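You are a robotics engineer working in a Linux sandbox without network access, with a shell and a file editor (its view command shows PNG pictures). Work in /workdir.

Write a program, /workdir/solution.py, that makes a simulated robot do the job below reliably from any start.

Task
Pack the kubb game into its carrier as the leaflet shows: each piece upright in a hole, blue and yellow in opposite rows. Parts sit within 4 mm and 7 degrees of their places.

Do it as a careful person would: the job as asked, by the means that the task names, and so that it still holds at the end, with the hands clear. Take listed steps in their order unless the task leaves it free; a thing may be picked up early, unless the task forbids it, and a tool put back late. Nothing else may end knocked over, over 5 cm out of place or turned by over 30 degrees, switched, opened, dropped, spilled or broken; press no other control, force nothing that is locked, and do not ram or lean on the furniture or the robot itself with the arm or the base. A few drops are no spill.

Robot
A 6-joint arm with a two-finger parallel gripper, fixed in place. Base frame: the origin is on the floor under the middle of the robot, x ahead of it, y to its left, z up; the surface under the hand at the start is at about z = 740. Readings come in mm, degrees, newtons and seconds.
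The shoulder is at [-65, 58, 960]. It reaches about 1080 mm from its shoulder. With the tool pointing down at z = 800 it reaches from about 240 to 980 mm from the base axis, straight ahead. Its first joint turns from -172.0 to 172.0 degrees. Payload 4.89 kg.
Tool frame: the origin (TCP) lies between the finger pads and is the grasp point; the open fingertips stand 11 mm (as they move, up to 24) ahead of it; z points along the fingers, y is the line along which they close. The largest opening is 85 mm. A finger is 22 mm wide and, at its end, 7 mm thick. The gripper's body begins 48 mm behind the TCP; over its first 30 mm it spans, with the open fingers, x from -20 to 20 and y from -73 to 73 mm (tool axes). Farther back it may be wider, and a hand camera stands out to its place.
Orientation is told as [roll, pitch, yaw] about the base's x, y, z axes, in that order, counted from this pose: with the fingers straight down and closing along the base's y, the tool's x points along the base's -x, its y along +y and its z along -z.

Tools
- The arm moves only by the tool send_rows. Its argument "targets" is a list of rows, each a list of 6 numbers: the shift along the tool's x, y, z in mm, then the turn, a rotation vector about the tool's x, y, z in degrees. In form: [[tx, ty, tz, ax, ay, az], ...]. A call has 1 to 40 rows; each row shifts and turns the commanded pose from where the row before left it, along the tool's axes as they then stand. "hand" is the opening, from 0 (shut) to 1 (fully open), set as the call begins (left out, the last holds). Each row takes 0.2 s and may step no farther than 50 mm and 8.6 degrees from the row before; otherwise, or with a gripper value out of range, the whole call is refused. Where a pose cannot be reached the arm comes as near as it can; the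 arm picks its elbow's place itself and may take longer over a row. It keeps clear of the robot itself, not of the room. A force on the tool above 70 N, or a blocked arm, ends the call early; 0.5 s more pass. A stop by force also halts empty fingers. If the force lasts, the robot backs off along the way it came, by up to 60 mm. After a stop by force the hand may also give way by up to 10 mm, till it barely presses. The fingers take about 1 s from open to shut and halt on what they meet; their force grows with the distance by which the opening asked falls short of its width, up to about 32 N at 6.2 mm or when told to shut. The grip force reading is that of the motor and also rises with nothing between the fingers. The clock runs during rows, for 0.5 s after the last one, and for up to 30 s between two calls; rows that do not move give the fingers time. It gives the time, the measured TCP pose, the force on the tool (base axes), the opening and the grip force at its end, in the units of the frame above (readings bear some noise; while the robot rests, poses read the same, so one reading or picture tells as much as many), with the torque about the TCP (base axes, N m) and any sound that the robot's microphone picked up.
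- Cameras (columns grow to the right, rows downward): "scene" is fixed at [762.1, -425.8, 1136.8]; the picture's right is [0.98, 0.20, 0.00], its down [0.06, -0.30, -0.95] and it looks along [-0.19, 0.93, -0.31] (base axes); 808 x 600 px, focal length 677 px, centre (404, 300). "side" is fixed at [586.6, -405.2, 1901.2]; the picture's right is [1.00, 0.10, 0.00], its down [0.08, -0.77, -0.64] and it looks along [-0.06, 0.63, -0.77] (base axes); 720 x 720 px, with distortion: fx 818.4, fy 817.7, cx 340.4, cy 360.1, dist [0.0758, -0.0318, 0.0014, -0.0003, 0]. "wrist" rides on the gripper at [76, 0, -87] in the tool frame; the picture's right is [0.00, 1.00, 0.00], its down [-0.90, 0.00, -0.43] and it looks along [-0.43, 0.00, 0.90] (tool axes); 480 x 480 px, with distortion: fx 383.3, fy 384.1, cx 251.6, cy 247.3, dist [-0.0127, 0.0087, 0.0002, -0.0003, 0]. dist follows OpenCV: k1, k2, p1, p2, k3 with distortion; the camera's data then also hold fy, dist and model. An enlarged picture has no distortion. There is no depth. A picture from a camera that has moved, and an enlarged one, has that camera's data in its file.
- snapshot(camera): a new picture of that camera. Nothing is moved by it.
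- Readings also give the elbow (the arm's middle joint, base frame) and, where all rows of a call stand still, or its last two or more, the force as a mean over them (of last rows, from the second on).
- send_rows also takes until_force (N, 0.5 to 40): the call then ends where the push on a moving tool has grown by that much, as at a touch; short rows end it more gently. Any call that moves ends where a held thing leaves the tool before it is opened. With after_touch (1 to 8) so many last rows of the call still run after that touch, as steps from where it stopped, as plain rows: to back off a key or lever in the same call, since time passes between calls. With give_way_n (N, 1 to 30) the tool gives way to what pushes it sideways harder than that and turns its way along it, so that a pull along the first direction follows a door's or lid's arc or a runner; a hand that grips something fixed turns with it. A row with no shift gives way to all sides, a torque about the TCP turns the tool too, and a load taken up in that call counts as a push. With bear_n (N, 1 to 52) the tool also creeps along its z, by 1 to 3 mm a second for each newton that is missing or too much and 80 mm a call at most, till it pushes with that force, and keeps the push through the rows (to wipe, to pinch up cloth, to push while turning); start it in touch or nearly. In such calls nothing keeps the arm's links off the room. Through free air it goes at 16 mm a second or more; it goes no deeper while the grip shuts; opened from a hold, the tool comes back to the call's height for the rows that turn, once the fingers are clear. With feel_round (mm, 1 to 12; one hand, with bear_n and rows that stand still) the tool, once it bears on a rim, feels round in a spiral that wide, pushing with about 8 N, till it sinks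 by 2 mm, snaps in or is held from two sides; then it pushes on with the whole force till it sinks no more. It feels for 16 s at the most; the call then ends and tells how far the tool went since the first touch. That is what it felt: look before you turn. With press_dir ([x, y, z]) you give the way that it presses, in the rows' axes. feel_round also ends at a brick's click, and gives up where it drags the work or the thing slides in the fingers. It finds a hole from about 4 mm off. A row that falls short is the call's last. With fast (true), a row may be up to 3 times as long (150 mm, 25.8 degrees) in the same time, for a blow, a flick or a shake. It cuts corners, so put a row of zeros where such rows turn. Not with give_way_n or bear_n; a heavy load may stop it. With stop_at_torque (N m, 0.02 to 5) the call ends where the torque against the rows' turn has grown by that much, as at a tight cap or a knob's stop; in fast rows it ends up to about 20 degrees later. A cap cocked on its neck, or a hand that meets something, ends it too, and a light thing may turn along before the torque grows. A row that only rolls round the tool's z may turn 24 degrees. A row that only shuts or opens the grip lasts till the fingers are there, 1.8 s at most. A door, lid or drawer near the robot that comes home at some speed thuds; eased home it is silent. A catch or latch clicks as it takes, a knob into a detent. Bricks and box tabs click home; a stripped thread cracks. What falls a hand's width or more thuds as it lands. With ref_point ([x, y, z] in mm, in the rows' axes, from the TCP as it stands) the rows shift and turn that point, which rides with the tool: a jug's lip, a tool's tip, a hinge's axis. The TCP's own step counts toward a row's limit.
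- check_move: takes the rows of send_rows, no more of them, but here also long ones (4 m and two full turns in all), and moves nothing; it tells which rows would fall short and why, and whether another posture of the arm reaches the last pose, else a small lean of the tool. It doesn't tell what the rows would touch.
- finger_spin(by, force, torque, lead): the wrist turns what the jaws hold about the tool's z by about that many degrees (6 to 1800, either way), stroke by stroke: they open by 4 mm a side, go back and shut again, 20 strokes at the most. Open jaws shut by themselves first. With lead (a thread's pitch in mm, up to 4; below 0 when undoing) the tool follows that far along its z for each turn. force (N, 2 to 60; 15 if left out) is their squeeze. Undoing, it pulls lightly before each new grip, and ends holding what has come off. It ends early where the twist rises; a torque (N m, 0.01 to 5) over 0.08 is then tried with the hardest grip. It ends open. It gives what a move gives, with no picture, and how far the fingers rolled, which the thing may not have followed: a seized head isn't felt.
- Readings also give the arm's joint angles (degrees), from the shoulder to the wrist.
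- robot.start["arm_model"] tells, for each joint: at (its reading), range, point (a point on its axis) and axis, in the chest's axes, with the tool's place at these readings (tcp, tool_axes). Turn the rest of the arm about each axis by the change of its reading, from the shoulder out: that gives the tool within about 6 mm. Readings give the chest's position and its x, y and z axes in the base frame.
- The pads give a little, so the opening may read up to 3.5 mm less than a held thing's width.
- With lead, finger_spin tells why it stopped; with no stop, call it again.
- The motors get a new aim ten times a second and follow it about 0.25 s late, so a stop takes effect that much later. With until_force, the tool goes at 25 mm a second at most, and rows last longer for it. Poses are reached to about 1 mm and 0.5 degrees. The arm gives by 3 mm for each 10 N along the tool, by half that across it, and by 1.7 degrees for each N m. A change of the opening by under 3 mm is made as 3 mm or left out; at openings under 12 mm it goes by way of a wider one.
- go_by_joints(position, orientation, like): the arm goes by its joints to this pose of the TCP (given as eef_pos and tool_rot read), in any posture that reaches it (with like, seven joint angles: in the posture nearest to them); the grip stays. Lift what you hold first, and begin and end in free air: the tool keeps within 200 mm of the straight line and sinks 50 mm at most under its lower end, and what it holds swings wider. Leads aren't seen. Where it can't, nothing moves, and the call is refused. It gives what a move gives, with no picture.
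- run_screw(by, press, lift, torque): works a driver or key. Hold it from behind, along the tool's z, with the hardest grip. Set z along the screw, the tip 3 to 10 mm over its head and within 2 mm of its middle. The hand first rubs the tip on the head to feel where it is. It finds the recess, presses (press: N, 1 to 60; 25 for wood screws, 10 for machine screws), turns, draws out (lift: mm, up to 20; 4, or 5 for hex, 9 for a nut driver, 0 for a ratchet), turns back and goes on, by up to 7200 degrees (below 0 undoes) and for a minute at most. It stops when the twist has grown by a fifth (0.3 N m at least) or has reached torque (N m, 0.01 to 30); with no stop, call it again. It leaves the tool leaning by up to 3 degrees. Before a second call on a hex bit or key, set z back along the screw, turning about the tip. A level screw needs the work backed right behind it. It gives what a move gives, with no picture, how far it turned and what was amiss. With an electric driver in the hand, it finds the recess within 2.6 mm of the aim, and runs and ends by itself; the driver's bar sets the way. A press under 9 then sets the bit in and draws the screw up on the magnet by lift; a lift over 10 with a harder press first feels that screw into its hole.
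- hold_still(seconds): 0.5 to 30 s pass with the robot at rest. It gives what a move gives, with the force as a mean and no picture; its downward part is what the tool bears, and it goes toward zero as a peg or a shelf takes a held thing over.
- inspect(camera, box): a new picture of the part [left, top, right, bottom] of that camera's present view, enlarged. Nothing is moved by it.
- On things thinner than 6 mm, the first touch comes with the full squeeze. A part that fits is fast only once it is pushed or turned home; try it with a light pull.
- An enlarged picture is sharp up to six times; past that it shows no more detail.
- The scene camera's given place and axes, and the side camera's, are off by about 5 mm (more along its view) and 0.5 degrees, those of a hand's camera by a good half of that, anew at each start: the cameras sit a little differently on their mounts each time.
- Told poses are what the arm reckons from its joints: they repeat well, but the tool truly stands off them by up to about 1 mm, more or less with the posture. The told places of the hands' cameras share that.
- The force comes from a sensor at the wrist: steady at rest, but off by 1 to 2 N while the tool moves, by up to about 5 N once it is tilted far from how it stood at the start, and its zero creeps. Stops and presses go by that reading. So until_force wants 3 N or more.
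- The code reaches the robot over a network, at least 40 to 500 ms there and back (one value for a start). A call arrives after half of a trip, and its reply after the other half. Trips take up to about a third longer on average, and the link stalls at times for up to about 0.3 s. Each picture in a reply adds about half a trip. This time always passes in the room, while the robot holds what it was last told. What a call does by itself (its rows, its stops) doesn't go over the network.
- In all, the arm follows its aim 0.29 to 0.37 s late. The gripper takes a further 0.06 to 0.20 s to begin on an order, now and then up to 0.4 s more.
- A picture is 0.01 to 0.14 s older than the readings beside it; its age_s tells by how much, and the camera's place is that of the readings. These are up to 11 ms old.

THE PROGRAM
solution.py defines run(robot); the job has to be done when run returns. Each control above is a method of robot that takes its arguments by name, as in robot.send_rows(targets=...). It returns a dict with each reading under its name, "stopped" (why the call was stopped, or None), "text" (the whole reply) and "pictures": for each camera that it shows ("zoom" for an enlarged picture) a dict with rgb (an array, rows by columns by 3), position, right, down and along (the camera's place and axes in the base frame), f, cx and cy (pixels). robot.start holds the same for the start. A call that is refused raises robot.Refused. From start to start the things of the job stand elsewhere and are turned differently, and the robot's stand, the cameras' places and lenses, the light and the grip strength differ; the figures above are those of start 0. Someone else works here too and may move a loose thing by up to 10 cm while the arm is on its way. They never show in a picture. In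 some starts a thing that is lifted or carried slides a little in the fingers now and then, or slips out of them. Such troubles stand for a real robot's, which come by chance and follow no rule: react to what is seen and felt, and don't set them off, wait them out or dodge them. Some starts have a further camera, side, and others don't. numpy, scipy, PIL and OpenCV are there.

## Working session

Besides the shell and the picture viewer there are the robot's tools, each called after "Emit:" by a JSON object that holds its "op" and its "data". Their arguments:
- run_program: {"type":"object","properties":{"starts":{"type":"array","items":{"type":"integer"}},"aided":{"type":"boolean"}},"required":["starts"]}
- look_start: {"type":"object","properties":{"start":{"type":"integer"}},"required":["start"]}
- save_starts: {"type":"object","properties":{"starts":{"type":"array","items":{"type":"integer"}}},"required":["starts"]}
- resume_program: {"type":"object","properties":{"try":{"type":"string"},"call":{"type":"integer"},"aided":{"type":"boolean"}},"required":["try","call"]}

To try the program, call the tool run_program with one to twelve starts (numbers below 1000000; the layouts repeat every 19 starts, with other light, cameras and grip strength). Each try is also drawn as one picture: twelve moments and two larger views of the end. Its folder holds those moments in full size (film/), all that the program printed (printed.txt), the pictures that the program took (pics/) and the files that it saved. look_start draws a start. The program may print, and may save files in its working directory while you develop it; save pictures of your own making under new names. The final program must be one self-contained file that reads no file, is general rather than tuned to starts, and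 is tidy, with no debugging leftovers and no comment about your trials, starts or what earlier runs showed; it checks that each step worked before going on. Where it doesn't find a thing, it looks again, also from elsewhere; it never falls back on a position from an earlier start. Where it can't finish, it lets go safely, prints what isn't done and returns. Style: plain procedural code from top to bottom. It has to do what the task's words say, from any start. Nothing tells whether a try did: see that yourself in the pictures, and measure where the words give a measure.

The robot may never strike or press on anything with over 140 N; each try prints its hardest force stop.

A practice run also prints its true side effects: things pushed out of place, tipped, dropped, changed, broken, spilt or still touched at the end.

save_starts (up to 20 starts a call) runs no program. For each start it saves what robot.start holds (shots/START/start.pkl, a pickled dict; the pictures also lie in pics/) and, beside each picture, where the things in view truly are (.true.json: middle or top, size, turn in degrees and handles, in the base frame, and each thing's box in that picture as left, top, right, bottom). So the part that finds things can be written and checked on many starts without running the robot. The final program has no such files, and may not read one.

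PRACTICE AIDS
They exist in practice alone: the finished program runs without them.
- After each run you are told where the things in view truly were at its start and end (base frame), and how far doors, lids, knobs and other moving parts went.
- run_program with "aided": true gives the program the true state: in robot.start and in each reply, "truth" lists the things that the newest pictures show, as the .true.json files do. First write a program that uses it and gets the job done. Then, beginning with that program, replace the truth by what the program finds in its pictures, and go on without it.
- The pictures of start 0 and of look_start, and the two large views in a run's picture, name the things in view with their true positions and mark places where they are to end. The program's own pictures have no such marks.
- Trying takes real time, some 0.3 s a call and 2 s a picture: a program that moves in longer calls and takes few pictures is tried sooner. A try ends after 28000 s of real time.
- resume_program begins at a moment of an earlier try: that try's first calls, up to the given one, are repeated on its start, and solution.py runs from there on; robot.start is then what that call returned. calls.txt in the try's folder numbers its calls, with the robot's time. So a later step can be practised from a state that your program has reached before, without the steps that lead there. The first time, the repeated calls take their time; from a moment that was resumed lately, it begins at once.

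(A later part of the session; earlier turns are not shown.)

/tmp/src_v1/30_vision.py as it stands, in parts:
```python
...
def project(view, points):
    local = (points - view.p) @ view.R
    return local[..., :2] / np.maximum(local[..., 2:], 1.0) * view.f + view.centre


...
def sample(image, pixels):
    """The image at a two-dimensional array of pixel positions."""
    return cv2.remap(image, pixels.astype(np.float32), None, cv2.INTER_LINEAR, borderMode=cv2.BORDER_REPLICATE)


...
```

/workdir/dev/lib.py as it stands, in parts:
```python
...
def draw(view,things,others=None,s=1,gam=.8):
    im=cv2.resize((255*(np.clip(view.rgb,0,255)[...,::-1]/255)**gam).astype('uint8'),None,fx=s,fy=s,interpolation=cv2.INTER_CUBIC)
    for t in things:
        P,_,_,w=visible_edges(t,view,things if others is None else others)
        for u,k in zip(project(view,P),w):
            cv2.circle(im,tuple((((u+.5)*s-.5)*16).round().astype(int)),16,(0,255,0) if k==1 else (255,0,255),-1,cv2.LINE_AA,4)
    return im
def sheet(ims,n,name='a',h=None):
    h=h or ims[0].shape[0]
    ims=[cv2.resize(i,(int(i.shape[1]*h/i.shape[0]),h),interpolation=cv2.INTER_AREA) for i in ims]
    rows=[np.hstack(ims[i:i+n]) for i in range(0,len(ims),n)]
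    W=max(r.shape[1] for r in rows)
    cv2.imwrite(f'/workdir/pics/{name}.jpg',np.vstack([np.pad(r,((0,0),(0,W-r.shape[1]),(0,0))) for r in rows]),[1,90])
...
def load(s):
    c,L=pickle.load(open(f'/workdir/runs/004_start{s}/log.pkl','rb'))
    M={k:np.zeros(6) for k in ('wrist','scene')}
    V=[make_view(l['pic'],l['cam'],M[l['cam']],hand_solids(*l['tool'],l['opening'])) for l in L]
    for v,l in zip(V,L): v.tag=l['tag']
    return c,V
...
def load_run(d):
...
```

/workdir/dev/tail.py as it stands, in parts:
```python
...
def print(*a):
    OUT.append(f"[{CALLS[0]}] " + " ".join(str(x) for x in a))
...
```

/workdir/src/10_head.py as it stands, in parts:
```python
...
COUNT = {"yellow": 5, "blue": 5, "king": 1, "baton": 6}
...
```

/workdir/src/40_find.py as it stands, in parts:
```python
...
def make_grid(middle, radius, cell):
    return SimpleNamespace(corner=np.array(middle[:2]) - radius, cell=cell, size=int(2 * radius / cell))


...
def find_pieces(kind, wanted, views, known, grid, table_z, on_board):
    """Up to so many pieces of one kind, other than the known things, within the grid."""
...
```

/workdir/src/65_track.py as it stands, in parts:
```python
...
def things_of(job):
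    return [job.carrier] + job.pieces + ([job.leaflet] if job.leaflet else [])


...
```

```bash
cd /workdir && cp -r src /tmp/src_v2 && cat > ev.sh <<'EOF'
# unusual events in the logs of a run
for d in /workdir/runs/$1_start$2*; do echo "== ${d##*/}"; python - $d <<'PY'
import re,sys
last=''
for l in open(sys.argv[1]+'/log.txt'):
    l=re.sub(r' +',' ',l.rstrip()).replace('-0. ','0 ').replace(' 0. ',' 0 ')
    n=[float(x) for x in re.findall(r'-?\d+\.?\d*',l)][1:]
    w=l.split()[1] if len(l.split())>1 else ''
    if w in('yellow','blue','king','baton'):
        last=l
        if 'None' in l: print(l); last=''
        continue
    if w in('cand','All','PLACE') or (w=='bottom' and -34<n[2]<-30 and 'True' in l) or (w=='survey' and not any(n[:4]) and 'False' in l and 'side' in l): continue
    if w=='close' and n[0]>.7 and max(map(abs,n[1:]))<3: continue
    if w=='in' and max(map(abs,n[:9]))<2 and min([a for a,b in zip(n[9::2],n[10::2]) if b>20]+[1])>.65: continue
    if w=='packed' and (n[0]*n[1]+n[2]*n[3])/(n[1]+n[3]+1e-9)>.7: continue
    if w=='final' and min(n)>.7: continue
    if w=='cal' and n[0]>.4 and n[1]>.8: continue
    if w=='search' and not any(n[1:]) and n[0]==300: continue
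    if w=='carrier' and 'again' not in l and (n[0]>.75 or n[1]<60): continue
    if last: print(last); last=''
    print('  ',l[:150])
PY
done
EOF
sh ev.sh 008
```

```text
== 008_start25
[31] yellow [329. 918. 790.] (108, -64) 1 1 56.3
   [39] !! stopped in row 5: the held thing left the tool; the commanded pose is now the measured one {"joints allow a turn about the tool's z of": [160.
   [41] FAILED None 44.0
[93] yellow [225. 780. 766.] (0, -64) 4 4 180.1
   [115] packed [(0.96, 53.7), (0.44, 59.5)]
[115] blue [420. 728. 790.] None 1 4 218.3
[148] yellow [453. 794. 766.] (-108, -64) 2 2 275.0
   [159] in hand [-0.3 0 -2.2] [-0.1 0.3 0 ] carrier [ 0.1 -0.2 0.1] [(0.96, 58.0), (0.98, 72.8), (0.98, 55.2)]
[171] blue [283. 689. 790.] (108, 64) 1 1 313.0
   [194] packed [(0.92, 65.7), (0.47, 77.7)]
[194] blue [173. 742. 790.] (54, 64) 1 1 346.9
   [205] in hand [ 0.2 -0.1 -2.8] [ 0 0 -0.] carrier [0. 0.1 0 ] [(0.98, 66.7), (0.99, 69.0), (0.93, 66.3)]
[284] king [832. 444. 815.] (0, 0) 1 1 480.8
   [291] !! stopped in row 3: the held thing left the tool; the commanded pose is now the measured one {"joints allow a turn about the tool's z of": [210
   [293] FAILED None 58.8
[300] king [894. 508. 762.] None 1 4 509.5
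[356] baton [751. 199. 760.] (88, 0) 3 2 613.4
   [359] close 0.7 [ 0.6 -0.4 -0.3]
[379] baton [789. 235. 760.] (50, 0) 4 5 654.3
   [402] packed [(0.87, 23.7), (0.57, 45.0)]
[448] baton [865. 306. 760.] (-126, 0) 2 2 774.0
   [477] final [0.82, 0.82, 0.72, 0.88, 0.78, 0.88, 0.9, 0.69, 0.91, 0.94, 0.83, 0.71, 0.8, 0.79, 0.92, 0.87, 0.89]
== 008_start27
[31] yellow [260. 754. 765.] (108, -64) 2 2 53.0
   [38] !! stopped in row 3: the held thing left the tool; the commanded pose is now the measured one {"joints allow a turn about the tool's z of": [220.
   [40] FAILED None 49.7
   [47] doubt baton [949. 305. 751.] 0.09 77.0 0.88 [4.4 2.6 7.7]
[47] yellow [482. 806. 765.] (108, -64) 3 2 104.8
   [66] bottom [ 0 0.4 -32.5] False
   [69] in hand [-0.3 -0.1 -0.1] [0 0 0.] carrier [-0.4 -0.2 0.1] [(0.73, 43.0), (0.36, 22.5), (0.82, 26.4)]
[73] yellow [394. 714. 765.] (54, -64) 4 2 141.3
   [84] in hand [ 3.8 0 -1.1] [ 0.1 -5.1 0 ] carrier [ 0.7 0 -0.3] [(0.96, 59.0), (0.99, 64.7), (0.99, 55.9)]
   [91] bottom [ 0.3 0.4 -32.1] False
   [94] in hand [-0.4 -0.1 -0.4] [0 0.3 0 ] carrier [-0.5 -0.3 0.4] [(0.75, 45.0), (0.59, 54.7), (0.58, 29.0)]
[121] blue [386. 800. 790.] None 2 4 210.2
[267] blue [305. 622. 765.] (-108, 64) 2 2 416.9
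   [283] in hand [-0.1 0 -2.3] [ 0 0.2 0 ] carrier [-0.2 0.1 0.1] [(0.98, 59.0), (0.99, 71.0), (0.99, 59.5)]
[313] baton [778. 195. 759.] (126, 0) 3 2 484.2
   [316] close 0.63 [ 2.5 0.5 -8.3]
   [320] FAILED None 42.4
[327] baton [822. 223. 759.] (126, 0) 3 2 508.4
   [345] bottom [ 0.4 0.5 -32.8] False
[352] baton [778. 195. 759.] (88, 0) 4 2 546.3
   [368] in hand [ 0.5 0.2 -2.4] [ 0 0 -0.] carrier [ 0.2 -0.4 -0.1] [(1.0, 43.1), (0.98, 40.9), (0.9, 54.0)]
   [371] bottom [ 0.1 0.7 -33.7] False
[378] baton [910. 279. 759.] (50, 0) 5 2 585.1
   [394] in hand [ 0.5 -0.1 -9.8] [ 0 0.2 0 ] carrier [0.1 0 0. ] [(0.87, 23.7), (1.0, 25.0), (0.99, 29.0)]
   [396] bottom [ 0.5 -0.4 -39.1] False
   [399] in hand [38.1 0.2 -2.1] [0 0 0.] carrier [ 0.1 -0.1 0 ] [(0.73, 3.7), (0.92, 32.0), (0.89, 38.5)]
   [403] in hand [-38.3 -0.1 12.4] [ 0 -0.1 0 ] carrier [-0.1 0.1 0 ] [(0.87, 27.1), (0.97, 32.3), (0.95, 36.0)]
[410] baton [953. 308. 759.] (-50, 0) 4 2 633.6
   [421] in hand [2.8 0.5 0.4] [ 0.1 -2.6 0 ] carrier [-0.1 0.1 0.2] [(0.97, 51.0), (0.99, 66.2), (0.89, 60.9)]
   [433] no plan baton 2
   [440] doubt baton [723. 150. 751.] 0.39 328.7 0.59 [-3.2 -3.8 8. ]
   [440] no plan baton 2
   [447] no plan baton 2
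   [454] no plan baton 2
   [460] final [0.91, 0.89, 0.92, 0.97, 0.98, 0.92, 0.69, 0.69, 0.8, 0.78, 0.65, 0.86, 0.83, 0.79, 0.54, 0.93]
[490] baton [866. 251. 759.] (-126, 0) 2 2 768.7
   [518] final [0.93, 0.94, 0.84, 0.96, 0.94, 0.83, 0.72, 0.7, 0.76, 0.78, 0.44, 0.88, 0.89, 0.78, 0.65, 0.87, 0.74]
== 008_start28
[97] blue [419. 778. 791.] None 1 3 186.6
[289] baton [666. 235. 760.] (126, 0) 3 2 501.1
   [292] close 0.77 [ 0.8 -1.1 -8.1]
   [296] FAILED None 42.3
[303] baton [708. 265. 760.] (126, 0) 3 2 527.7
   [321] bottom [ 0.8 0.3 -31.9] False
[351] baton [751. 296. 760.] (50, 0) 4 2 614.9
   [354] close 0.6 [ 4.7 -5.6 -1.9]
   [354] FAILED None 38.4
[354] baton [755. 290. 758.] (50, 0) 4 2 621.3
   [357] close 0.85 [-5.2 4.9 2. ]
   [357] FAILED None 38.4
[425] baton [877. 387. 760.] (-126, 0) 2 2 756.4
   [454] final [0.85, 0.87, 0.63, 0.9, 0.84, 0.92, 0.88, 0.8, 0.89, 0.89, 0.89, 0.94, 0.91, 0.88, 0.87, 0.82, 0.94]
== 008_start34
[54] yellow [167. 966. 790.] (54, -64) 2 2 117.0
   [65] in hand [ 0.4 0.1 -3.6] [0 0 -0.] carrier [ 0 -0.2 -0.1] [(1.0, 63.7), (0.94, 67.4), (0.88, 57.0)]
[77] yellow [193. 762. 766.] (0, -64) 4 3 154.6
   [88] in hand [ 0.2 0.3 -3.1] [ 0 -0.4 -0.1] carrier [ 0 -0.1 -0.1] [(0.95, 70.7), (0.9, 48.8), (0.05, 46.1)]
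   [93] in hand [-0.3 -0.2 0 ] [0 -0.1 0 ] carrier [0 0 -0.1] [(0.94, 72.7), (0.91, 22.2), (0.28, 39.8)]
[100] yellow [283. 852. 766.] (-54, -64) 3 3 197.6
   [111] in hand [ 0 0.3 -1.1] [-0.1 -2.5 0 ] carrier [-0.1 0 -0.2] [(0.96, 57.0), (0.94, 34.0), (0.01, 59.5)]
   [116] in hand [ 0.5 -0.2 -11.6] [ 0.1 2.9 0 ] carrier [0. 0.1 0.1] [(0.8, 60.0), (0.0, 0.0), (0.26, 52.8)]
   [119] bottom [ -0.6 -0.5 -38.4] False
   [122] in hand [ 4.8 0.5 34.9] [ 0 -15.3 0 ] carrier [0.1 0.2 0.2] [(0.68, 48.0), (0.0, 0.0), (0.29, 48.3)]
   [126] in hand [-10.4 -0.4 -8.2] [ 0 0 0.] carrier [ 0.1 -0.3 -0.2] [(0.9, 64.7), (0.0, 0.0), (0.28, 46.3)]
   [128] bottom [0.5 0.1 2.2] True
   [131] carrier 0.33 601.0
   [131] carrier again 0.98 614.0 [ 4.5 -4.7 0 ]
   [131] in hand [ 0.7 0.3 -7.9] [0 11.1 0 ] carrier [-0.3 0 0.2] [(0.93, 55.0), (0.08, 0.6), (0.62, 43.0)]
   [135] in hand [ 0.1 0 -4.8] [ 0 0.6 0 ] carrier [ 0 -0.2 -0.1] [(0.96, 57.0), (0.83, 7.7), (0.7, 46.2)]
[142] blue [117. 830. 790.] None 1 3 265.1
[153] blue [148. 717. 791.] None 1 4 288.9
   [161] !! stopped in row 11: the held thing left the tool; the commanded pose is now the measured one {"joints allow a turn about the tool's z of": [15
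[170] yellow [ 60. 804. 766.] (-108, -64) 4 4 320.9
   [181] in hand [0 0.2 -3.3] [0 0 -0.] carrier [-0.2 0.6 -0.1] [(0.94, 65.7), (0.93, 52.4), (0.38, 55.1)]
   [186] in hand [ 0.2 0.2 -0.2] [-0.1 0 0. ] carrier [-0.2 0.1 0 ] [(0.95, 66.7), (1.0, 17.0), (0.39, 44.5)]
[215] blue [107. 877. 790.] (54, 64) 1 1 402.5
   [223] !! stopped in row 9: the held thing left the tool; the commanded pose is now the measured one {"joints allow a turn about the tool's z of": [220
   [225] FAILED None 43.5
[232] blue [199. 746. 790.] (54, 64) 1 1 435.1
   [239] !! stopped in row 3: the held thing left the tool; the commanded pose is now the measured one {"joints allow a turn about the tool's z of": [190
   [241] FAILED None 49.6
[248] blue [200. 838. 790.] (54, 64) 1 1 468.7
   [259] in hand [ 0.2 0 -3.3] [0 0.1 0 ] carrier [ 0.1 -0.2 -0.1] [(0.98, 70.7), (0.98, 72.9), (0.93, 65.3)]
[314] blue [102. 671. 766.] (-108, 64) 3 2 581.5
   [325] in hand [1.3 0.2 0.3] [0 -2.1 0 ] carrier [ 0.1 -0.1 -0.1] [(0.99, 61.7), (0.98, 44.3), (0.73, 44.5)]
[359] baton [518. 245. 760.] (126, 0) 3 2 657.6
   [370] in hand [ 3.7 0 -0.1] [0 -3. 0.] carrier [0.1 0.1 0.1] [(0.96, 66.1), (0.98, 69.5), (0.98, 32.6)]
[382] baton [558. 279. 760.] (88, 0) 3 3 700.3
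   [393] in hand [ 0.3 -0.1 -0.7] [-0.2 0 0.1] carrier [ 0.3 -0.3 -0.1] [(0.99, 65.1), (1.0, 60.0), (0.56, 67.2)]
[426] baton [716. 415. 760.] (-50, 0) 3 3 789.5
   [437] in hand [-0.6 0 -0.7] [-0.1 -0.1 0 ] carrier [ 0 -0.1 -0.1] [(1.0, 57.0), (1.0, 59.0), (0.6, 62.2)]
[449] baton [637. 347. 760.] (-88, 0) 3 3 835.5
   [452] close 0.7 [ 1. 0.4 -0.1]
   [460] in hand [ 3.8 0 -0.3] [-0.2 -3.3 0.1] carrier [-0.3 -0.2 -0.1] [(0.98, 66.1), (1.0, 59.0), (0.65, 66.8)]
== 008_start35
[54] yellow [276. 990. 790.] (54, 64) 2 1 117.5
   [73] bottom [ 0.4 -0.6 -31.9] False
   [80] packed [(0.61, 65.7), (0.64, 60.8)]
[80] yellow [166. 839. 766.] (0, 64) 3 2 156.8
   [83] doubt baton [123. 866. 752.] 0.08 66.7 0.46 [ -2.7 3.6 -15.7]
   [83] FAILED None 49.9
   [90] doubt yellow [ 116. 1121. 766.] 0.36 107.49999999999997 0.37 [-2. 5.1 -8. ]
   [90] doubt baton [948. 785. 752.] 0.26 83.0 0.32 [-2. -4.6 -0.1]
[90] yellow [392. 874. 766.] (0, 64) 3 2 175.2
   [93] doubt baton [381. 769. 757.] 0.4 92.7 0.52 [ 1.9 -4.2 2.7]
   [109] bottom [ 0.5 0 -32.7] False
[116] yellow [166. 839. 766.] (-54, 64) 6 2 226.1
   [119] doubt baton [122. 866. 752.] 0.1 69.7 0.42 [-0.1 -3. 0 ]
   [119] FAILED None 49.9
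   [126] doubt baton [383. 765. 760.] 0.38 86.0 0.5 [-3. 3.1 -2.8]
   [126] search 300 [0, 0, 0, 1]
   [155] search 750 [0, 0, 0, 0]
[155] yellow [166. 839. 766.] (-54, 64) 6 3 294.5
   [158] doubt baton [123. 866. 752.] 0.08 57.7 0.4 [-0.4 -4.1 0 ]
   [158] FAILED None 49.9
[165] yellow [166. 839. 766.] (-54, 64) 9 2 314.9
   [168] doubt baton [122. 865. 752.] 0.1 69.7 0.43 [0 -2.7 0 ]
   [168] FAILED None 49.9
[175] yellow [166. 839. 766.] (-54, 64) 9 3 339.2
   [178] doubt baton [122. 866. 752.] 0.1 57.7 0.43 [ 0.1 -4.1 0 ]
   [178] FAILED None 49.9
   [207] doubt baton [611. 294. 751.] 0.37 362.4 0.59 [0.4 1.2 0.4]
   [207] search 750 [0, 0, 0, 0]
[207] yellow [166. 839. 766.] (-54, 64) 12 2 397.3
   [214] !! stopped in row 3: the held thing left the tool; the commanded pose is now the measured one {"joints allow a turn about the tool's z of": [60.
   [216] FAILED None 49.9
   [223] doubt baton [612. 295. 752.] 0.22 77.0 0.62 [-0.9 -1.4 0.1]
[223] blue [296. 711. 791.] None 1 4 434.8
   [230] !! stopped in row 3: the held thing left the tool; the commanded pose is now the measured one {"joints allow a turn about the tool's z of": [170
   [232] FAILED None 49.9
[239] blue [293. 714. 790.] None 1 4 468.4
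[250] yellow [297. 789. 766.] (-54, 64) 3 3 497.1
   [257] !! stopped in row 3: the held thing left the tool; the commanded pose is now the measured one {"joints allow a turn about the tool's z of": [70.
   [259] FAILED None 49.6
   [288] search 750 [0, 0, 0, 0]
[310] yellow [174. 831. 766.] None 2 4 600.0
[321] yellow [290. 752. 766.] (-108, 64) 2 2 628.4
   [329] !! stopped in row 11: the held thing left the tool; the commanded pose is now the measured one {"joints allow a turn about the tool's z of": [13
   [331] FAILED None 44.4
[384] blue [279. 881. 790.] (54, -64) 1 1 739.5
   [407] packed [(0.6, 65.7), (0.45, 27.6)]
[407] blue [344. 832. 790.] (0, -64) 1 1 776.9
   [429] packed [(0.89, 65.7), (0.33, 33.8)]
[452] blue [201. 704. 766.] (-108, -64) 2 2 850.2
   [459] !! stopped in row 3: the held thing left the tool; the commanded pose is now the measured one {"joints allow a turn about the tool's z of": [220
   [461] FAILED None 50.4
[468] blue [158. 701. 766.] (-108, -64) 2 2 880.8
   [490] no plan king 1
   [497] no plan king 1
   [504] no plan king 1
   [511] no plan king 1
   [518] doubt baton [611. 293. 752.] 0.4 243.0 0.61 [ 2.5 -1.2 -0.1]
[518] baton [691. 309. 760.] (126, 0) 3 2 973.9
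   [521] doubt baton [613. 292. 752.] 0.32 125.5 0.61 [ 2. -2.6 0 ]
   [537] bottom [ 0.8 0.4 -33.3] False
   [540] in hand [-0.5 0 30.8] [0 0.3 0 ] carrier [-0.1 0 0 ] [(0.98, 43.0), (0.95, 31.0), (0.76, 57.0)]
   [544] in hand [ 0.2 0.2 -30.9] [0 0.1 0 ] carrier [0.1 0.2 0 ] [(0.89, 53.0), (0.82, 36.8), (0.86, 48.2)]
   [547] bottom [ 0.8 0.2 -33.4] False
   [554] packed [(0.79, 49.7), (0.55, 49.0)]
[577] baton [615. 290. 752.] (50, 0) 2 2 1079.6
   [580] close 0.41 [ 0.6 -1.2 0.1]
   [580] FAILED None 38.4
[587] baton [848. 444. 760.] (50, 0) 2 2 1099.7
   [603] in hand [ 0.6 0 -5.2] [-0.2 -0.1 0 ] carrier [0 0.1 -0.1] [(0.98, 48.0), (0.94, 46.9), (0.87, 57.9)]
   [606] bottom [ 0.4 0.1 -33.2] False
[613] baton [730. 343. 760.] (-50, 0) 3 2 1145.2
   [624] in hand [ 4.2 0.1 -0.2] [ 0 -3.5 0 ] carrier [0 0.2 0.1] [(1.0, 43.0), (0.98, 72.5), (0.96, 67.8)]
[636] baton [776. 370. 760.] (-88, 0) 2 2 1188.3
   [639] doubt baton [828. 886. 760.] 0.34 53.0 0.49 [-2.2 -0.1 0 ]
   [639] FAILED None 38.4
[646] baton [776. 370. 760.] (-88, 0) 5 2 1208.3
   [649] doubt baton [821. 892. 760.] 0.29 50.0 0.54 [-0.7 -1.4 0 ]
   [649] close 0.82 [-7.1 7. 0 ]
   [668] no plan baton 1
   [675] no plan baton 1
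[682] baton [808. 411. 760.] (-126, 0) 2 3 1281.0
   [693] in hand [ 5. 0.4 -0.1] [ 0.1 -4.3 0 ] carrier [0. 0.1 0.1] [(1.0, 45.0), (0.98, 69.2), (0.97, 62.5)]
   [710] no plan king 1
   [717] no plan king 1
   [724] no plan king 1
   [731] no plan king 1
   [737] final [0.86, 0.88, 0.71, 0.81, 0.82, 0.76, 0.84, 0.91, 0.82, 0.92, 0.65, 0.71, 0.85, 0.85, 0.9, 0.89]
   [744] no plan king 1
   [751] no plan king 1
   [758] no plan king 1
   [765] no plan king 1
   [771] final [0.86, 0.86, 0.74, 0.82, 0.82, 0.76, 0.85, 0.91, 0.86, 0.91, 0.64, 0.88, 0.85, 0.86, 0.9, 0.9]
   [771] Not packed: 1 x king
== 008_start37
[234] blue [253. 589. 766.] (-108, 64) 2 2 403.8
   [245] in hand [ 2.3 0 -0.1] [ 0.1 -4.3 0 ] carrier [-0.2 0.1 0.1] [(0.97, 72.7), (0.94, 54.5), (0.98, 60.2)]
[280] baton [658. 168. 760.] (126, 0) 3 2 476.6
   [299] bottom [ 1.4 0.3 -33.3] False
[306] baton [697. 202. 760.] (88, 0) 4 2 518.6
   [317] in hand [4.4 0.2 0.1] [0 -4.2 0 ] carrier [ 0.1 -0.2 0 ] [(0.98, 63.1), (0.98, 60.0), (0.99, 59.6)]
[329] baton [736. 237. 759.] (50, 0) 4 3 560.6
   [340] in hand [ 0.6 0.5 -2.9] [ 0.1 0 0 ] carrier [0.2 0.1 0.1] [(0.94, 66.4), (0.97, 66.9), (1.0, 58.0)]
[375] baton [775. 272. 760.] (-88, 0) 3 3 642.2
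   [386] in hand [ 2. 0.1 -0.2] [ 0.1 -2. 0 ] carrier [ 0.1 -0.1 0 ] [(0.97, 52.0), (1.0, 59.0), (0.97, 66.5)]
[398] baton [814. 306. 760.] (-126, 0) 2 3 683.7
   [427] final [0.83, 0.56, 0.85, 0.68, 0.76, 0.91, 0.63, 0.77, 0.68, 0.83, 0.84, 0.71, 0.3, 0.7, 0.75, 0.82, 0.87]
   [427] doubt baton [562. 626. 828.] 0.3 169.7 0.86 [ 1.4 -0.5 -0.3]
```

View /workdir/runs/008_start35/film.png

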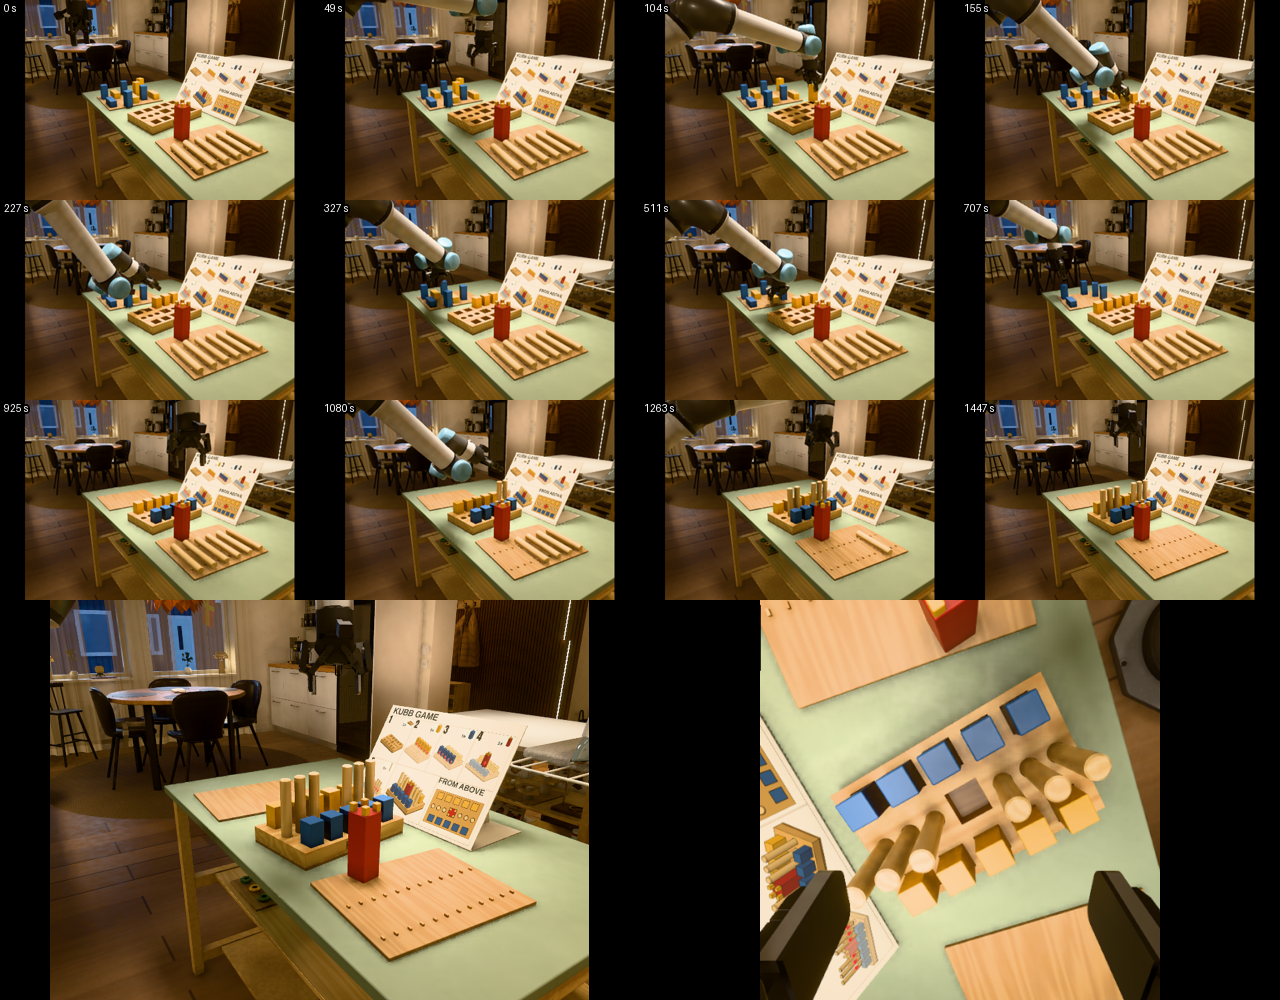

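```bash
cd /workdir && cat > dev/t12.py <<'EOF'
exec(open('/workdir/dev/lib.py').read())
DEBUG=True
run=sys.argv[1]; kinds=sys.argv[2].split(',')
N,view=load_run(run)
tag,call,d,_,_,M=N[0]; job=SimpleNamespace(**d)
print([(p.kind[:2],*p.p.round().astype(int).tolist()) for p in job.pieces if p.kind in kinds])
VI=pickle.load(open(f'/workdir/runs/{run}/notes.pkl','rb'))[1]
V=[view(c,M) for c in sorted(VI) if 0<c<=call and VI[c][0]=='wrist']
for k in kinds:
    find_pieces(k,COUNT[k],V,[t for t in things_of(job) if t.kind!=k],make_grid(job.carrier.p,750,5),job.table_z,True)
ims=[draw(v,job.pieces+[job.carrier]) for v in V]
sheet(ims,4,h=340)
EOF
python dev/t12.py 008_start35 king,baton; grep cand runs/008_start35/log.txt | head -40 | grep -v "blue\|yellow"
```

```text
[('ki', 619, 420, 816), ('ba', 691, 309, 760), ('ba', 651, 275, 760), ('ba', 611, 294, 751), ('ba', 948, 785, 752), ('ba', 123, 866, 752), ('ba', 730, 343, 760)]
   cand king True 0.72 0.96 [619. 420. 815.] [0. 0. 1.]
   cand baton True 0.62 0.61 [651. 275. 760.] [-0.65  0.76 -0.  ]
   cand baton True 0.53 0.57 [730. 343. 760.] [-0.65  0.76  0.  ]
   cand baton True 0.51 0.67 [645. 257. 760.] [ 0.65 -0.76 -0.  ]
   cand baton True 0.45 0.52 [611. 295. 752.] [-0.65  0.76 -0.  ]
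   cand baton True 0.45 0.65 [848. 445. 760.] [ 0.65 -0.76 -0.  ]
   cand baton True 0.43 0.61 [948. 784. 752.] [ 0.73 -0.68 -0.  ]
   cand baton True 0.42 0.54 [587. 323. 752.] [ 0.66 -0.76  0.  ]
   cand baton True 0.41 0.42 [801. 854. 752.] [ 0.25  0.97 -0.  ]
   cand baton True 0.39 0.38 [ 804. 1012.  760.] [-0.14 -0.99  0.  ]
   cand baton True 0.39 0.57 [137. 878. 752.] [0.74 0.67 0.  ]
[27]    cand king True 0.71 0.96 [619. 420. 815.] [0. 0. 1.]
[27]    cand baton True 0.62 0.64 [691. 309. 760.] [-0.66  0.76 -0.  ]
[27]    cand baton True 0.61 0.63 [651. 275. 760.] [-0.65  0.76 -0.  ]
[27]    cand baton True 0.45 0.52 [613. 293. 752.] [-0.65  0.76 -0.  ]
[27]    cand baton True 0.43 0.61 [948. 784. 752.] [-0.73  0.68  0.  ]
[27]    cand baton True 0.42 0.63 [123. 866. 752.] [-0.74 -0.67 -0.  ]
[27]    cand baton True 0.41 0.41 [801. 853. 752.] [-0.26 -0.97  0.  ]
[27]    cand baton True 0.39 0.42 [842. 372. 760.] [ 0.65 -0.76  0.  ]
[27]    cand baton True 0.39 0.34 [ 804. 1011.  760.] [-0.15 -0.99  0.  ]
[27]    cand baton True 0.38 0.4 [789. 878. 760.] [0.04 1.   0.  ]
[27]    cand baton True 0.37 0.41 [800. 934. 760.] [ 0.03 -1.    0.  ]
[27]    cand baton True 0.35 0.34 [ 643. 1007.  752.] [ 0.2  -0.98  0.  ]
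[27]    cand baton True 0.35 0.31 [805. 905. 761.] [-0.21  0.98  0.03]
[27]    cand baton True 0.35 0.35 [745. 914. 760.] [0.86 0.5  0.  ]
[27]    cand baton True 0.34 0.34 [824. 957. 760.] [ 0.93  0.37 -0.  ]
[27]    cand baton True 0.34 0.3 [794. 811. 760.] [-0.26 -0.96 -0.  ]
[27]    cand baton True 0.54 0.57 [730. 343. 760.] [-0.65  0.76 -0.  ]
[90]    cand baton True 0.51 0.33 [404. 618. 760.] [ 0.6  0.8 -0. ]
[90]    cand baton True 0.49 0.2 [429. 653. 760.] [-0.59 -0.81  0.  ]
[90]    cand baton True 0.38 0.6 [122. 866. 752.] [-0.75 -0.67 -0.  ]
[90]    cand baton True 0.34 0.37 [385. 763. 760.] [-0.75 -0.67 -0.  ]
[90]    cand baton True 0.34 0.12 [373. 574. 758.] [-0.58 -0.81 -0.05]
[90]    cand baton True 0.32 0.41 [236. 967. 752.] [0.75 0.66 0.  ]
[90]    cand baton True 0.3 0.5 [144. 885. 752.] [ 0.74  0.67 -0.  ]
[90]    cand baton True 0.3 0.35 [259. 987. 752.] [-0.75 -0.66 -0.  ]
[90]    cand baton True 0.29 0.35 [217. 951. 752.] [0.75 0.66 0.  ]
[90]    cand baton True 0.28 0.4 [160. 900. 752.] [ 0.75  0.67 -0.  ]
```

View /workdir/pics/a.jpg

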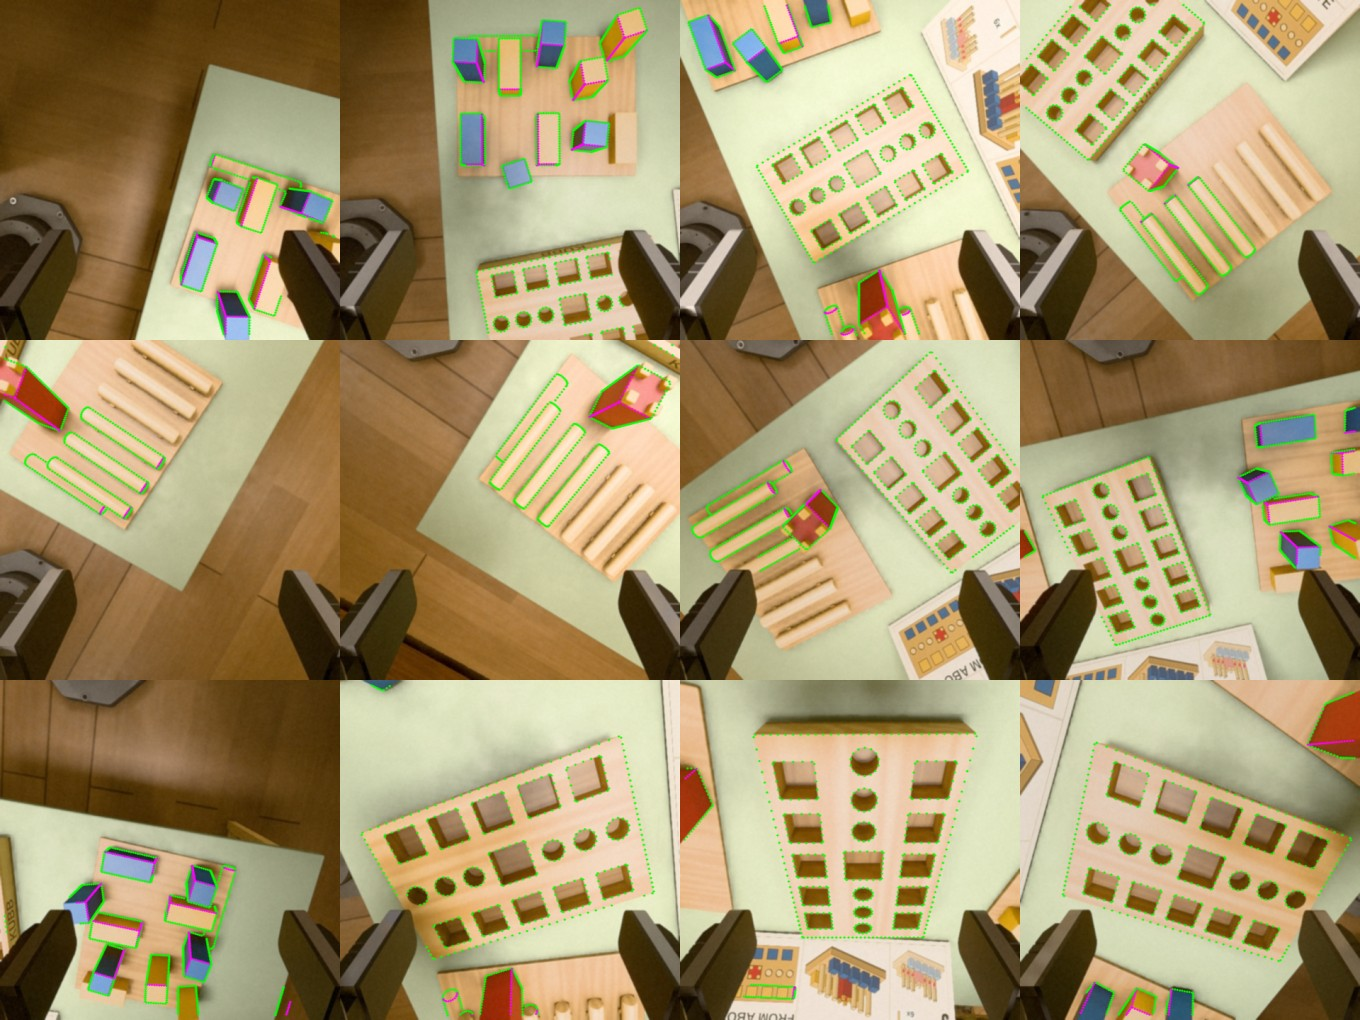

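```bash
cd /workdir && cat > dev/t13.py <<'EOF'
exec(open('/workdir/dev/lib.py').read())
for r in sorted(glob.glob('/workdir/runs/'+sys.argv[1]+'_start*')):
    run=r.split('/')[-1]
    N,view=load_run(run)
    tag,call,d,_,_,M=N[0]; job=SimpleNamespace(**d)
    VI=pickle.load(open(f'/workdir/runs/{run}/notes.pkl','rb'))[1]
    P=job.carrier.p+np.array([[x,y,20] for x in range(-130,131,20) for y in (-33,33)])@job.carrier.R.T
    out=[]
    for cam in ('wrist','scene','side'):
        cs=[c for c in sorted(VI) if 0<c<=call and VI[c][0]==cam]
        for c in cs[-2:]:
            v=view(c,M); out.append(np.median(sample(v.rgb,project(v,P)[None])[0],0).round().astype(int).tolist())
    k=[p for p in job.pieces if p.kind=='king'][0]
    print(run,*out,k.R[2,2].round(),job.leaflet and job.leaflet.p.round())
EOF
python dev/t13.py '00[578]'
```

```text
005_start0 [251, 201, 136] [184, 143, 88] [162, 125, 66] [165, 127, 71] [163, 124, 68] [165, 124, 70] 1.0 [737. 793. 871.]
005_start1 [234, 173, 112] [196, 146, 88] [198, 137, 70] [199, 137, 74] [183, 135, 77] [182, 134, 76] 1.0 [743. 702. 871.]
007_start1 [233, 173, 112] [196, 146, 88] [199, 137, 70] [201, 137, 75] [182, 134, 77] [181, 134, 77] 1.0 [743. 703. 871.]
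007_start2 [241, 184, 106] [183, 136, 76] [184, 134, 64] [185, 135, 65] [201, 149, 73] [199, 148, 74] 1.0 [583. 752. 871.]
007_start4 [197, 146, 75] [174, 125, 60] [168, 121, 48] [168, 120, 49] [186, 132, 61] [186, 133, 61] 1.0 [699. 581. 871.]
008_start25 [240, 185, 115] [219, 167, 91] [221, 145, 70] [221, 145, 70] [188, 135, 66] [189, 135, 68] 1.0 [776. 747. 871.]
008_start27 [251, 185, 124] [231, 167, 96] [229, 170, 99] [231, 172, 103] [222, 157, 83] [223, 159, 84] 1.0 [775. 732. 871.]
008_start28 [245, 182, 115] [218, 161, 91] [252, 153, 78] [251, 154, 77] [205, 155, 83] [205, 155, 84] 1.0 [663. 862. 871.]
008_start34 [254, 196, 104] [223, 165, 87] [221, 164, 75] [222, 166, 77] [217, 159, 72] [217, 159, 73] 1.0 [570. 819. 871.]
008_start35 [236, 195, 160] [218, 170, 127] [246, 189, 114] [242, 187, 112] [208, 161, 113] [208, 162, 116] -1.0 [-183. 1173.  871.]
008_start37 [233, 172, 92] [191, 135, 62] [155, 103, 36] [155, 104, 37] [180, 128, 51] [180, 130, 56] 1.0 [792. 626. 871.]
```

Emit:
{"op": "save_starts", "data": {"starts": [100,101,102,103,104,105,106,107,108,109,110,111,112,113,114,115,116,117,118,119]}}

```text
shots/100: start.pkl, pics/000_scene.true.json, pics/000_wrist.true.json, pics/000_side.true.json
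shots/101: start.pkl, pics/000_scene.true.json, pics/000_wrist.true.json, pics/000_side.true.json
shots/102: start.pkl, pics/000_scene.true.json, pics/000_wrist.true.json, pics/000_side.true.json
shots/103: start.pkl, pics/000_scene.true.json, pics/000_wrist.true.json, pics/000_side.true.json
shots/104: start.pkl, pics/000_scene.true.json, pics/000_wrist.true.json, pics/000_side.true.json
shots/105: start.pkl, pics/000_scene.true.json, pics/000_wrist.true.json, pics/000_side.true.json
shots/106: start.pkl, pics/000_scene.true.json, pics/000_wrist.true.json, pics/000_side.true.json
shots/107: start.pkl, pics/000_scene.true.json, pics/000_wrist.true.json, pics/000_side.true.json
shots/108: start.pkl, pics/000_scene.true.json, pics/000_wrist.true.json, pics/000_side.true.json
shots/109: start.pkl, pics/000_scene.true.json, pics/000_wrist.true.json, pics/000_side.true.json
shots/110: start.pkl, pics/000_scene.true.json, pics/000_wrist.true.json, pics/000_side.true.json
shots/111: start.pkl, pics/000_scene.true.json, pics/000_wrist.true.json, pics/000_side.true.json
shots/112: start.pkl, pics/000_scene.true.json, pics/000_wrist.true.json, pics/000_side.true.json
shots/113: start.pkl, pics/000_scene.true.json, pics/000_wrist.true.json, pics/000_side.true.json
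shots/114: start.pkl, pics/000_scene.true.json, pics/000_wrist.true.json, pics/000_side.true.json
shots/115: start.pkl, pics/000_scene.true.json, pics/000_wrist.true.json, pics/000_side.true.json
shots/116: start.pkl, pics/000_scene.true.json, pics/000_wrist.true.json, pics/000_side.true.json
shots/117: start.pkl, pics/000_scene.true.json, pics/000_wrist.true.json, pics/000_side.true.json
shots/118: start.pkl, pics/000_scene.true.json, pics/000_wrist.true.json, pics/000_side.true.json
shots/119: start.pkl, pics/000_scene.true.json, pics/000_wrist.true.json, pics/000_side.true.json
```

```bash
cd /workdir && python - <<'EOF'
exec(open('/workdir/dev/lib.py').read())
ims=[]
for s in range(100,120):
    a=cv2.imread(f'shots/{s}/pics/000_wrist.png'); b=cv2.resize(cv2.imread(f'shots/{s}/pics/000_scene.png')[100:,200:],(580,480))
    im=np.hstack([a,b]); cv2.putText(im,f'{s}/{s%19}',(10,60),0,2,(0,0,255),4); ims.append(im)
sheet(ims,4,h=165)
EOF
```

```text
(no output)
```

View /workdir/pics/a.jpg

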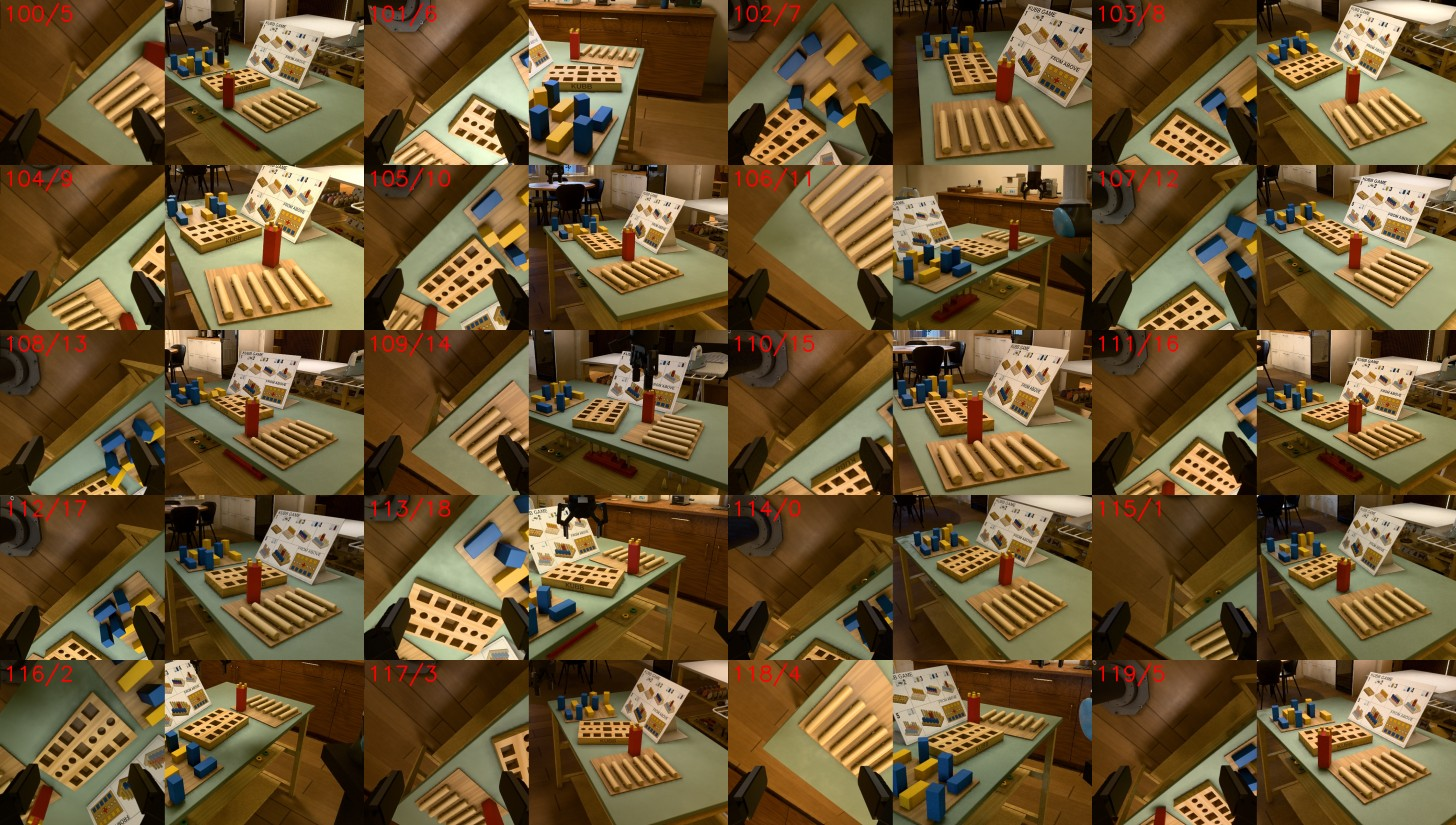

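Emit:
{"op": "save_starts", "data": {"starts": [120,121,122,123,124,125,126,127,128,129,130,131,132,133,134,135,136,137,138,35]}}

```text
shots/120: start.pkl, pics/000_scene.true.json, pics/000_wrist.true.json, pics/000_side.true.json
shots/121: start.pkl, pics/000_scene.true.json, pics/000_wrist.true.json, pics/000_side.true.json
shots/122: start.pkl, pics/000_scene.true.json, pics/000_wrist.true.json, pics/000_side.true.json
shots/123: start.pkl, pics/000_scene.true.json, pics/000_wrist.true.json, pics/000_side.true.json
shots/124: start.pkl, pics/000_scene.true.json, pics/000_wrist.true.json, pics/000_side.true.json
shots/125: start.pkl, pics/000_scene.true.json, pics/000_wrist.true.json, pics/000_side.true.json
shots/126: start.pkl, pics/000_scene.true.json, pics/000_wrist.true.json, pics/000_side.true.json
shots/127: start.pkl, pics/000_scene.true.json, pics/000_wrist.true.json, pics/000_side.true.json
shots/128: start.pkl, pics/000_scene.true.json, pics/000_wrist.true.json, pics/000_side.true.json
shots/129: start.pkl, pics/000_scene.true.json, pics/000_wrist.true.json, pics/000_side.true.json
shots/130: start.pkl, pics/000_scene.true.json, pics/000_wrist.true.json, pics/000_side.true.json
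shots/131: start.pkl, pics/000_scene.true.json, pics/000_wrist.true.json, pics/000_side.true.json
shots/132: start.pkl, pics/000_scene.true.json, pics/000_wrist.true.json, pics/000_side.true.json
shots/133: start.pkl, pics/000_scene.true.json, pics/000_wrist.true.json, pics/000_side.true.json
shots/134: start.pkl, pics/000_scene.true.json, pics/000_wrist.true.json, pics/000_side.true.json
shots/135: start.pkl, pics/000_scene.true.json, pics/000_wrist.true.json, pics/000_side.true.json
shots/136: start.pkl, pics/000_scene.true.json, pics/000_wrist.true.json, pics/000_side.true.json
shots/137: start.pkl, pics/000_scene.true.json, pics/000_wrist.true.json, pics/000_side.true.json
shots/138: start.pkl, pics/000_scene.true.json, pics/000_wrist.true.json, pics/000_side.true.json
shots/35: start.pkl, pics/000_scene.true.json, pics/000_wrist.true.json, pics/000_side.true.json
```

Emit:
{"op": "save_starts", "data": {"starts": [139,140,141,142,143,144,145,146,147,148,149,150,151,152,153,154,155,156,157,158]}}

```text
shots/139: start.pkl, pics/000_scene.true.json, pics/000_wrist.true.json, pics/000_side.true.json
shots/140: start.pkl, pics/000_scene.true.json, pics/000_wrist.true.json, pics/000_side.true.json
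shots/141: start.pkl, pics/000_scene.true.json, pics/000_wrist.true.json, pics/000_side.true.json
shots/142: start.pkl, pics/000_scene.true.json, pics/000_wrist.true.json, pics/000_side.true.json
shots/143: start.pkl, pics/000_scene.true.json, pics/000_wrist.true.json, pics/000_side.true.json
shots/144: start.pkl, pics/000_scene.true.json, pics/000_wrist.true.json, pics/000_side.true.json
shots/145: start.pkl, pics/000_scene.true.json, pics/000_wrist.true.json, pics/000_side.true.json
shots/146: start.pkl, pics/000_scene.true.json, pics/000_wrist.true.json, pics/000_side.true.json
shots/147: start.pkl, pics/000_scene.true.json, pics/000_wrist.true.json, pics/000_side.true.json
shots/148: start.pkl, pics/000_scene.true.json, pics/000_wrist.true.json, pics/000_side.true.json
shots/149: start.pkl, pics/000_scene.true.json, pics/000_wrist.true.json, pics/000_side.true.json
shots/150: start.pkl, pics/000_scene.true.json, pics/000_wrist.true.json, pics/000_side.true.json
shots/151: start.pkl, pics/000_scene.true.json, pics/000_wrist.true.json, pics/000_side.true.json
shots/152: start.pkl, pics/000_scene.true.json, pics/000_wrist.true.json, pics/000_side.true.json
shots/153: start.pkl, pics/000_scene.true.json, pics/000_wrist.true.json, pics/000_side.true.json
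shots/154: start.pkl, pics/000_scene.true.json, pics/000_wrist.true.json, pics/000_side.true.json
shots/155: start.pkl, pics/000_scene.true.json, pics/000_wrist.true.json, pics/000_side.true.json
shots/156: start.pkl, pics/000_scene.true.json, pics/000_wrist.true.json, pics/000_side.true.json
shots/157: start.pkl, pics/000_scene.true.json, pics/000_wrist.true.json, pics/000_side.true.json
shots/158: start.pkl, pics/000_scene.true.json, pics/000_wrist.true.json, pics/000_side.true.json
```

Emit:
{"op": "save_starts", "data": {"starts": [159,160,161,162,163,164,165,166,167,168,169,170,171,172,173,174,175,176,177,178]}}

```text
shots/159: start.pkl, pics/000_scene.true.json, pics/000_wrist.true.json, pics/000_side.true.json
shots/160: start.pkl, pics/000_scene.true.json, pics/000_wrist.true.json, pics/000_side.true.json
shots/161: start.pkl, pics/000_scene.true.json, pics/000_wrist.true.json, pics/000_side.true.json
shots/162: start.pkl, pics/000_scene.true.json, pics/000_wrist.true.json, pics/000_side.true.json
shots/163: start.pkl, pics/000_scene.true.json, pics/000_wrist.true.json, pics/000_side.true.json
shots/164: start.pkl, pics/000_scene.true.json, pics/000_wrist.true.json, pics/000_side.true.json
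shots/165: start.pkl, pics/000_scene.true.json, pics/000_wrist.true.json, pics/000_side.true.json
shots/166: start.pkl, pics/000_scene.true.json, pics/000_wrist.true.json, pics/000_side.true.json
shots/167: start.pkl, pics/000_scene.true.json, pics/000_wrist.true.json, pics/000_side.true.json
shots/168: start.pkl, pics/000_scene.true.json, pics/000_wrist.true.json, pics/000_side.true.json
shots/169: start.pkl, pics/000_scene.true.json, pics/000_wrist.true.json, pics/000_side.true.json
shots/170: start.pkl, pics/000_scene.true.json, pics/000_wrist.true.json, pics/000_side.true.json
shots/171: start.pkl, pics/000_scene.true.json, pics/000_wrist.true.json, pics/000_side.true.json
shots/172: start.pkl, pics/000_scene.true.json, pics/000_wrist.true.json, pics/000_side.true.json
shots/173: start.pkl, pics/000_scene.true.json, pics/000_wrist.true.json, pics/000_side.true.json
shots/174: start.pkl, pics/000_scene.true.json, pics/000_wrist.true.json, pics/000_side.true.json
shots/175: start.pkl, pics/000_scene.true.json, pics/000_wrist.true.json, pics/000_side.true.json
shots/176: start.pkl, pics/000_scene.true.json, pics/000_wrist.true.json, pics/000_side.true.json
shots/177: start.pkl, pics/000_scene.true.json, pics/000_wrist.true.json, pics/000_side.true.json
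shots/178: start.pkl, pics/000_scene.true.json, pics/000_wrist.true.json, pics/000_side.true.json
```

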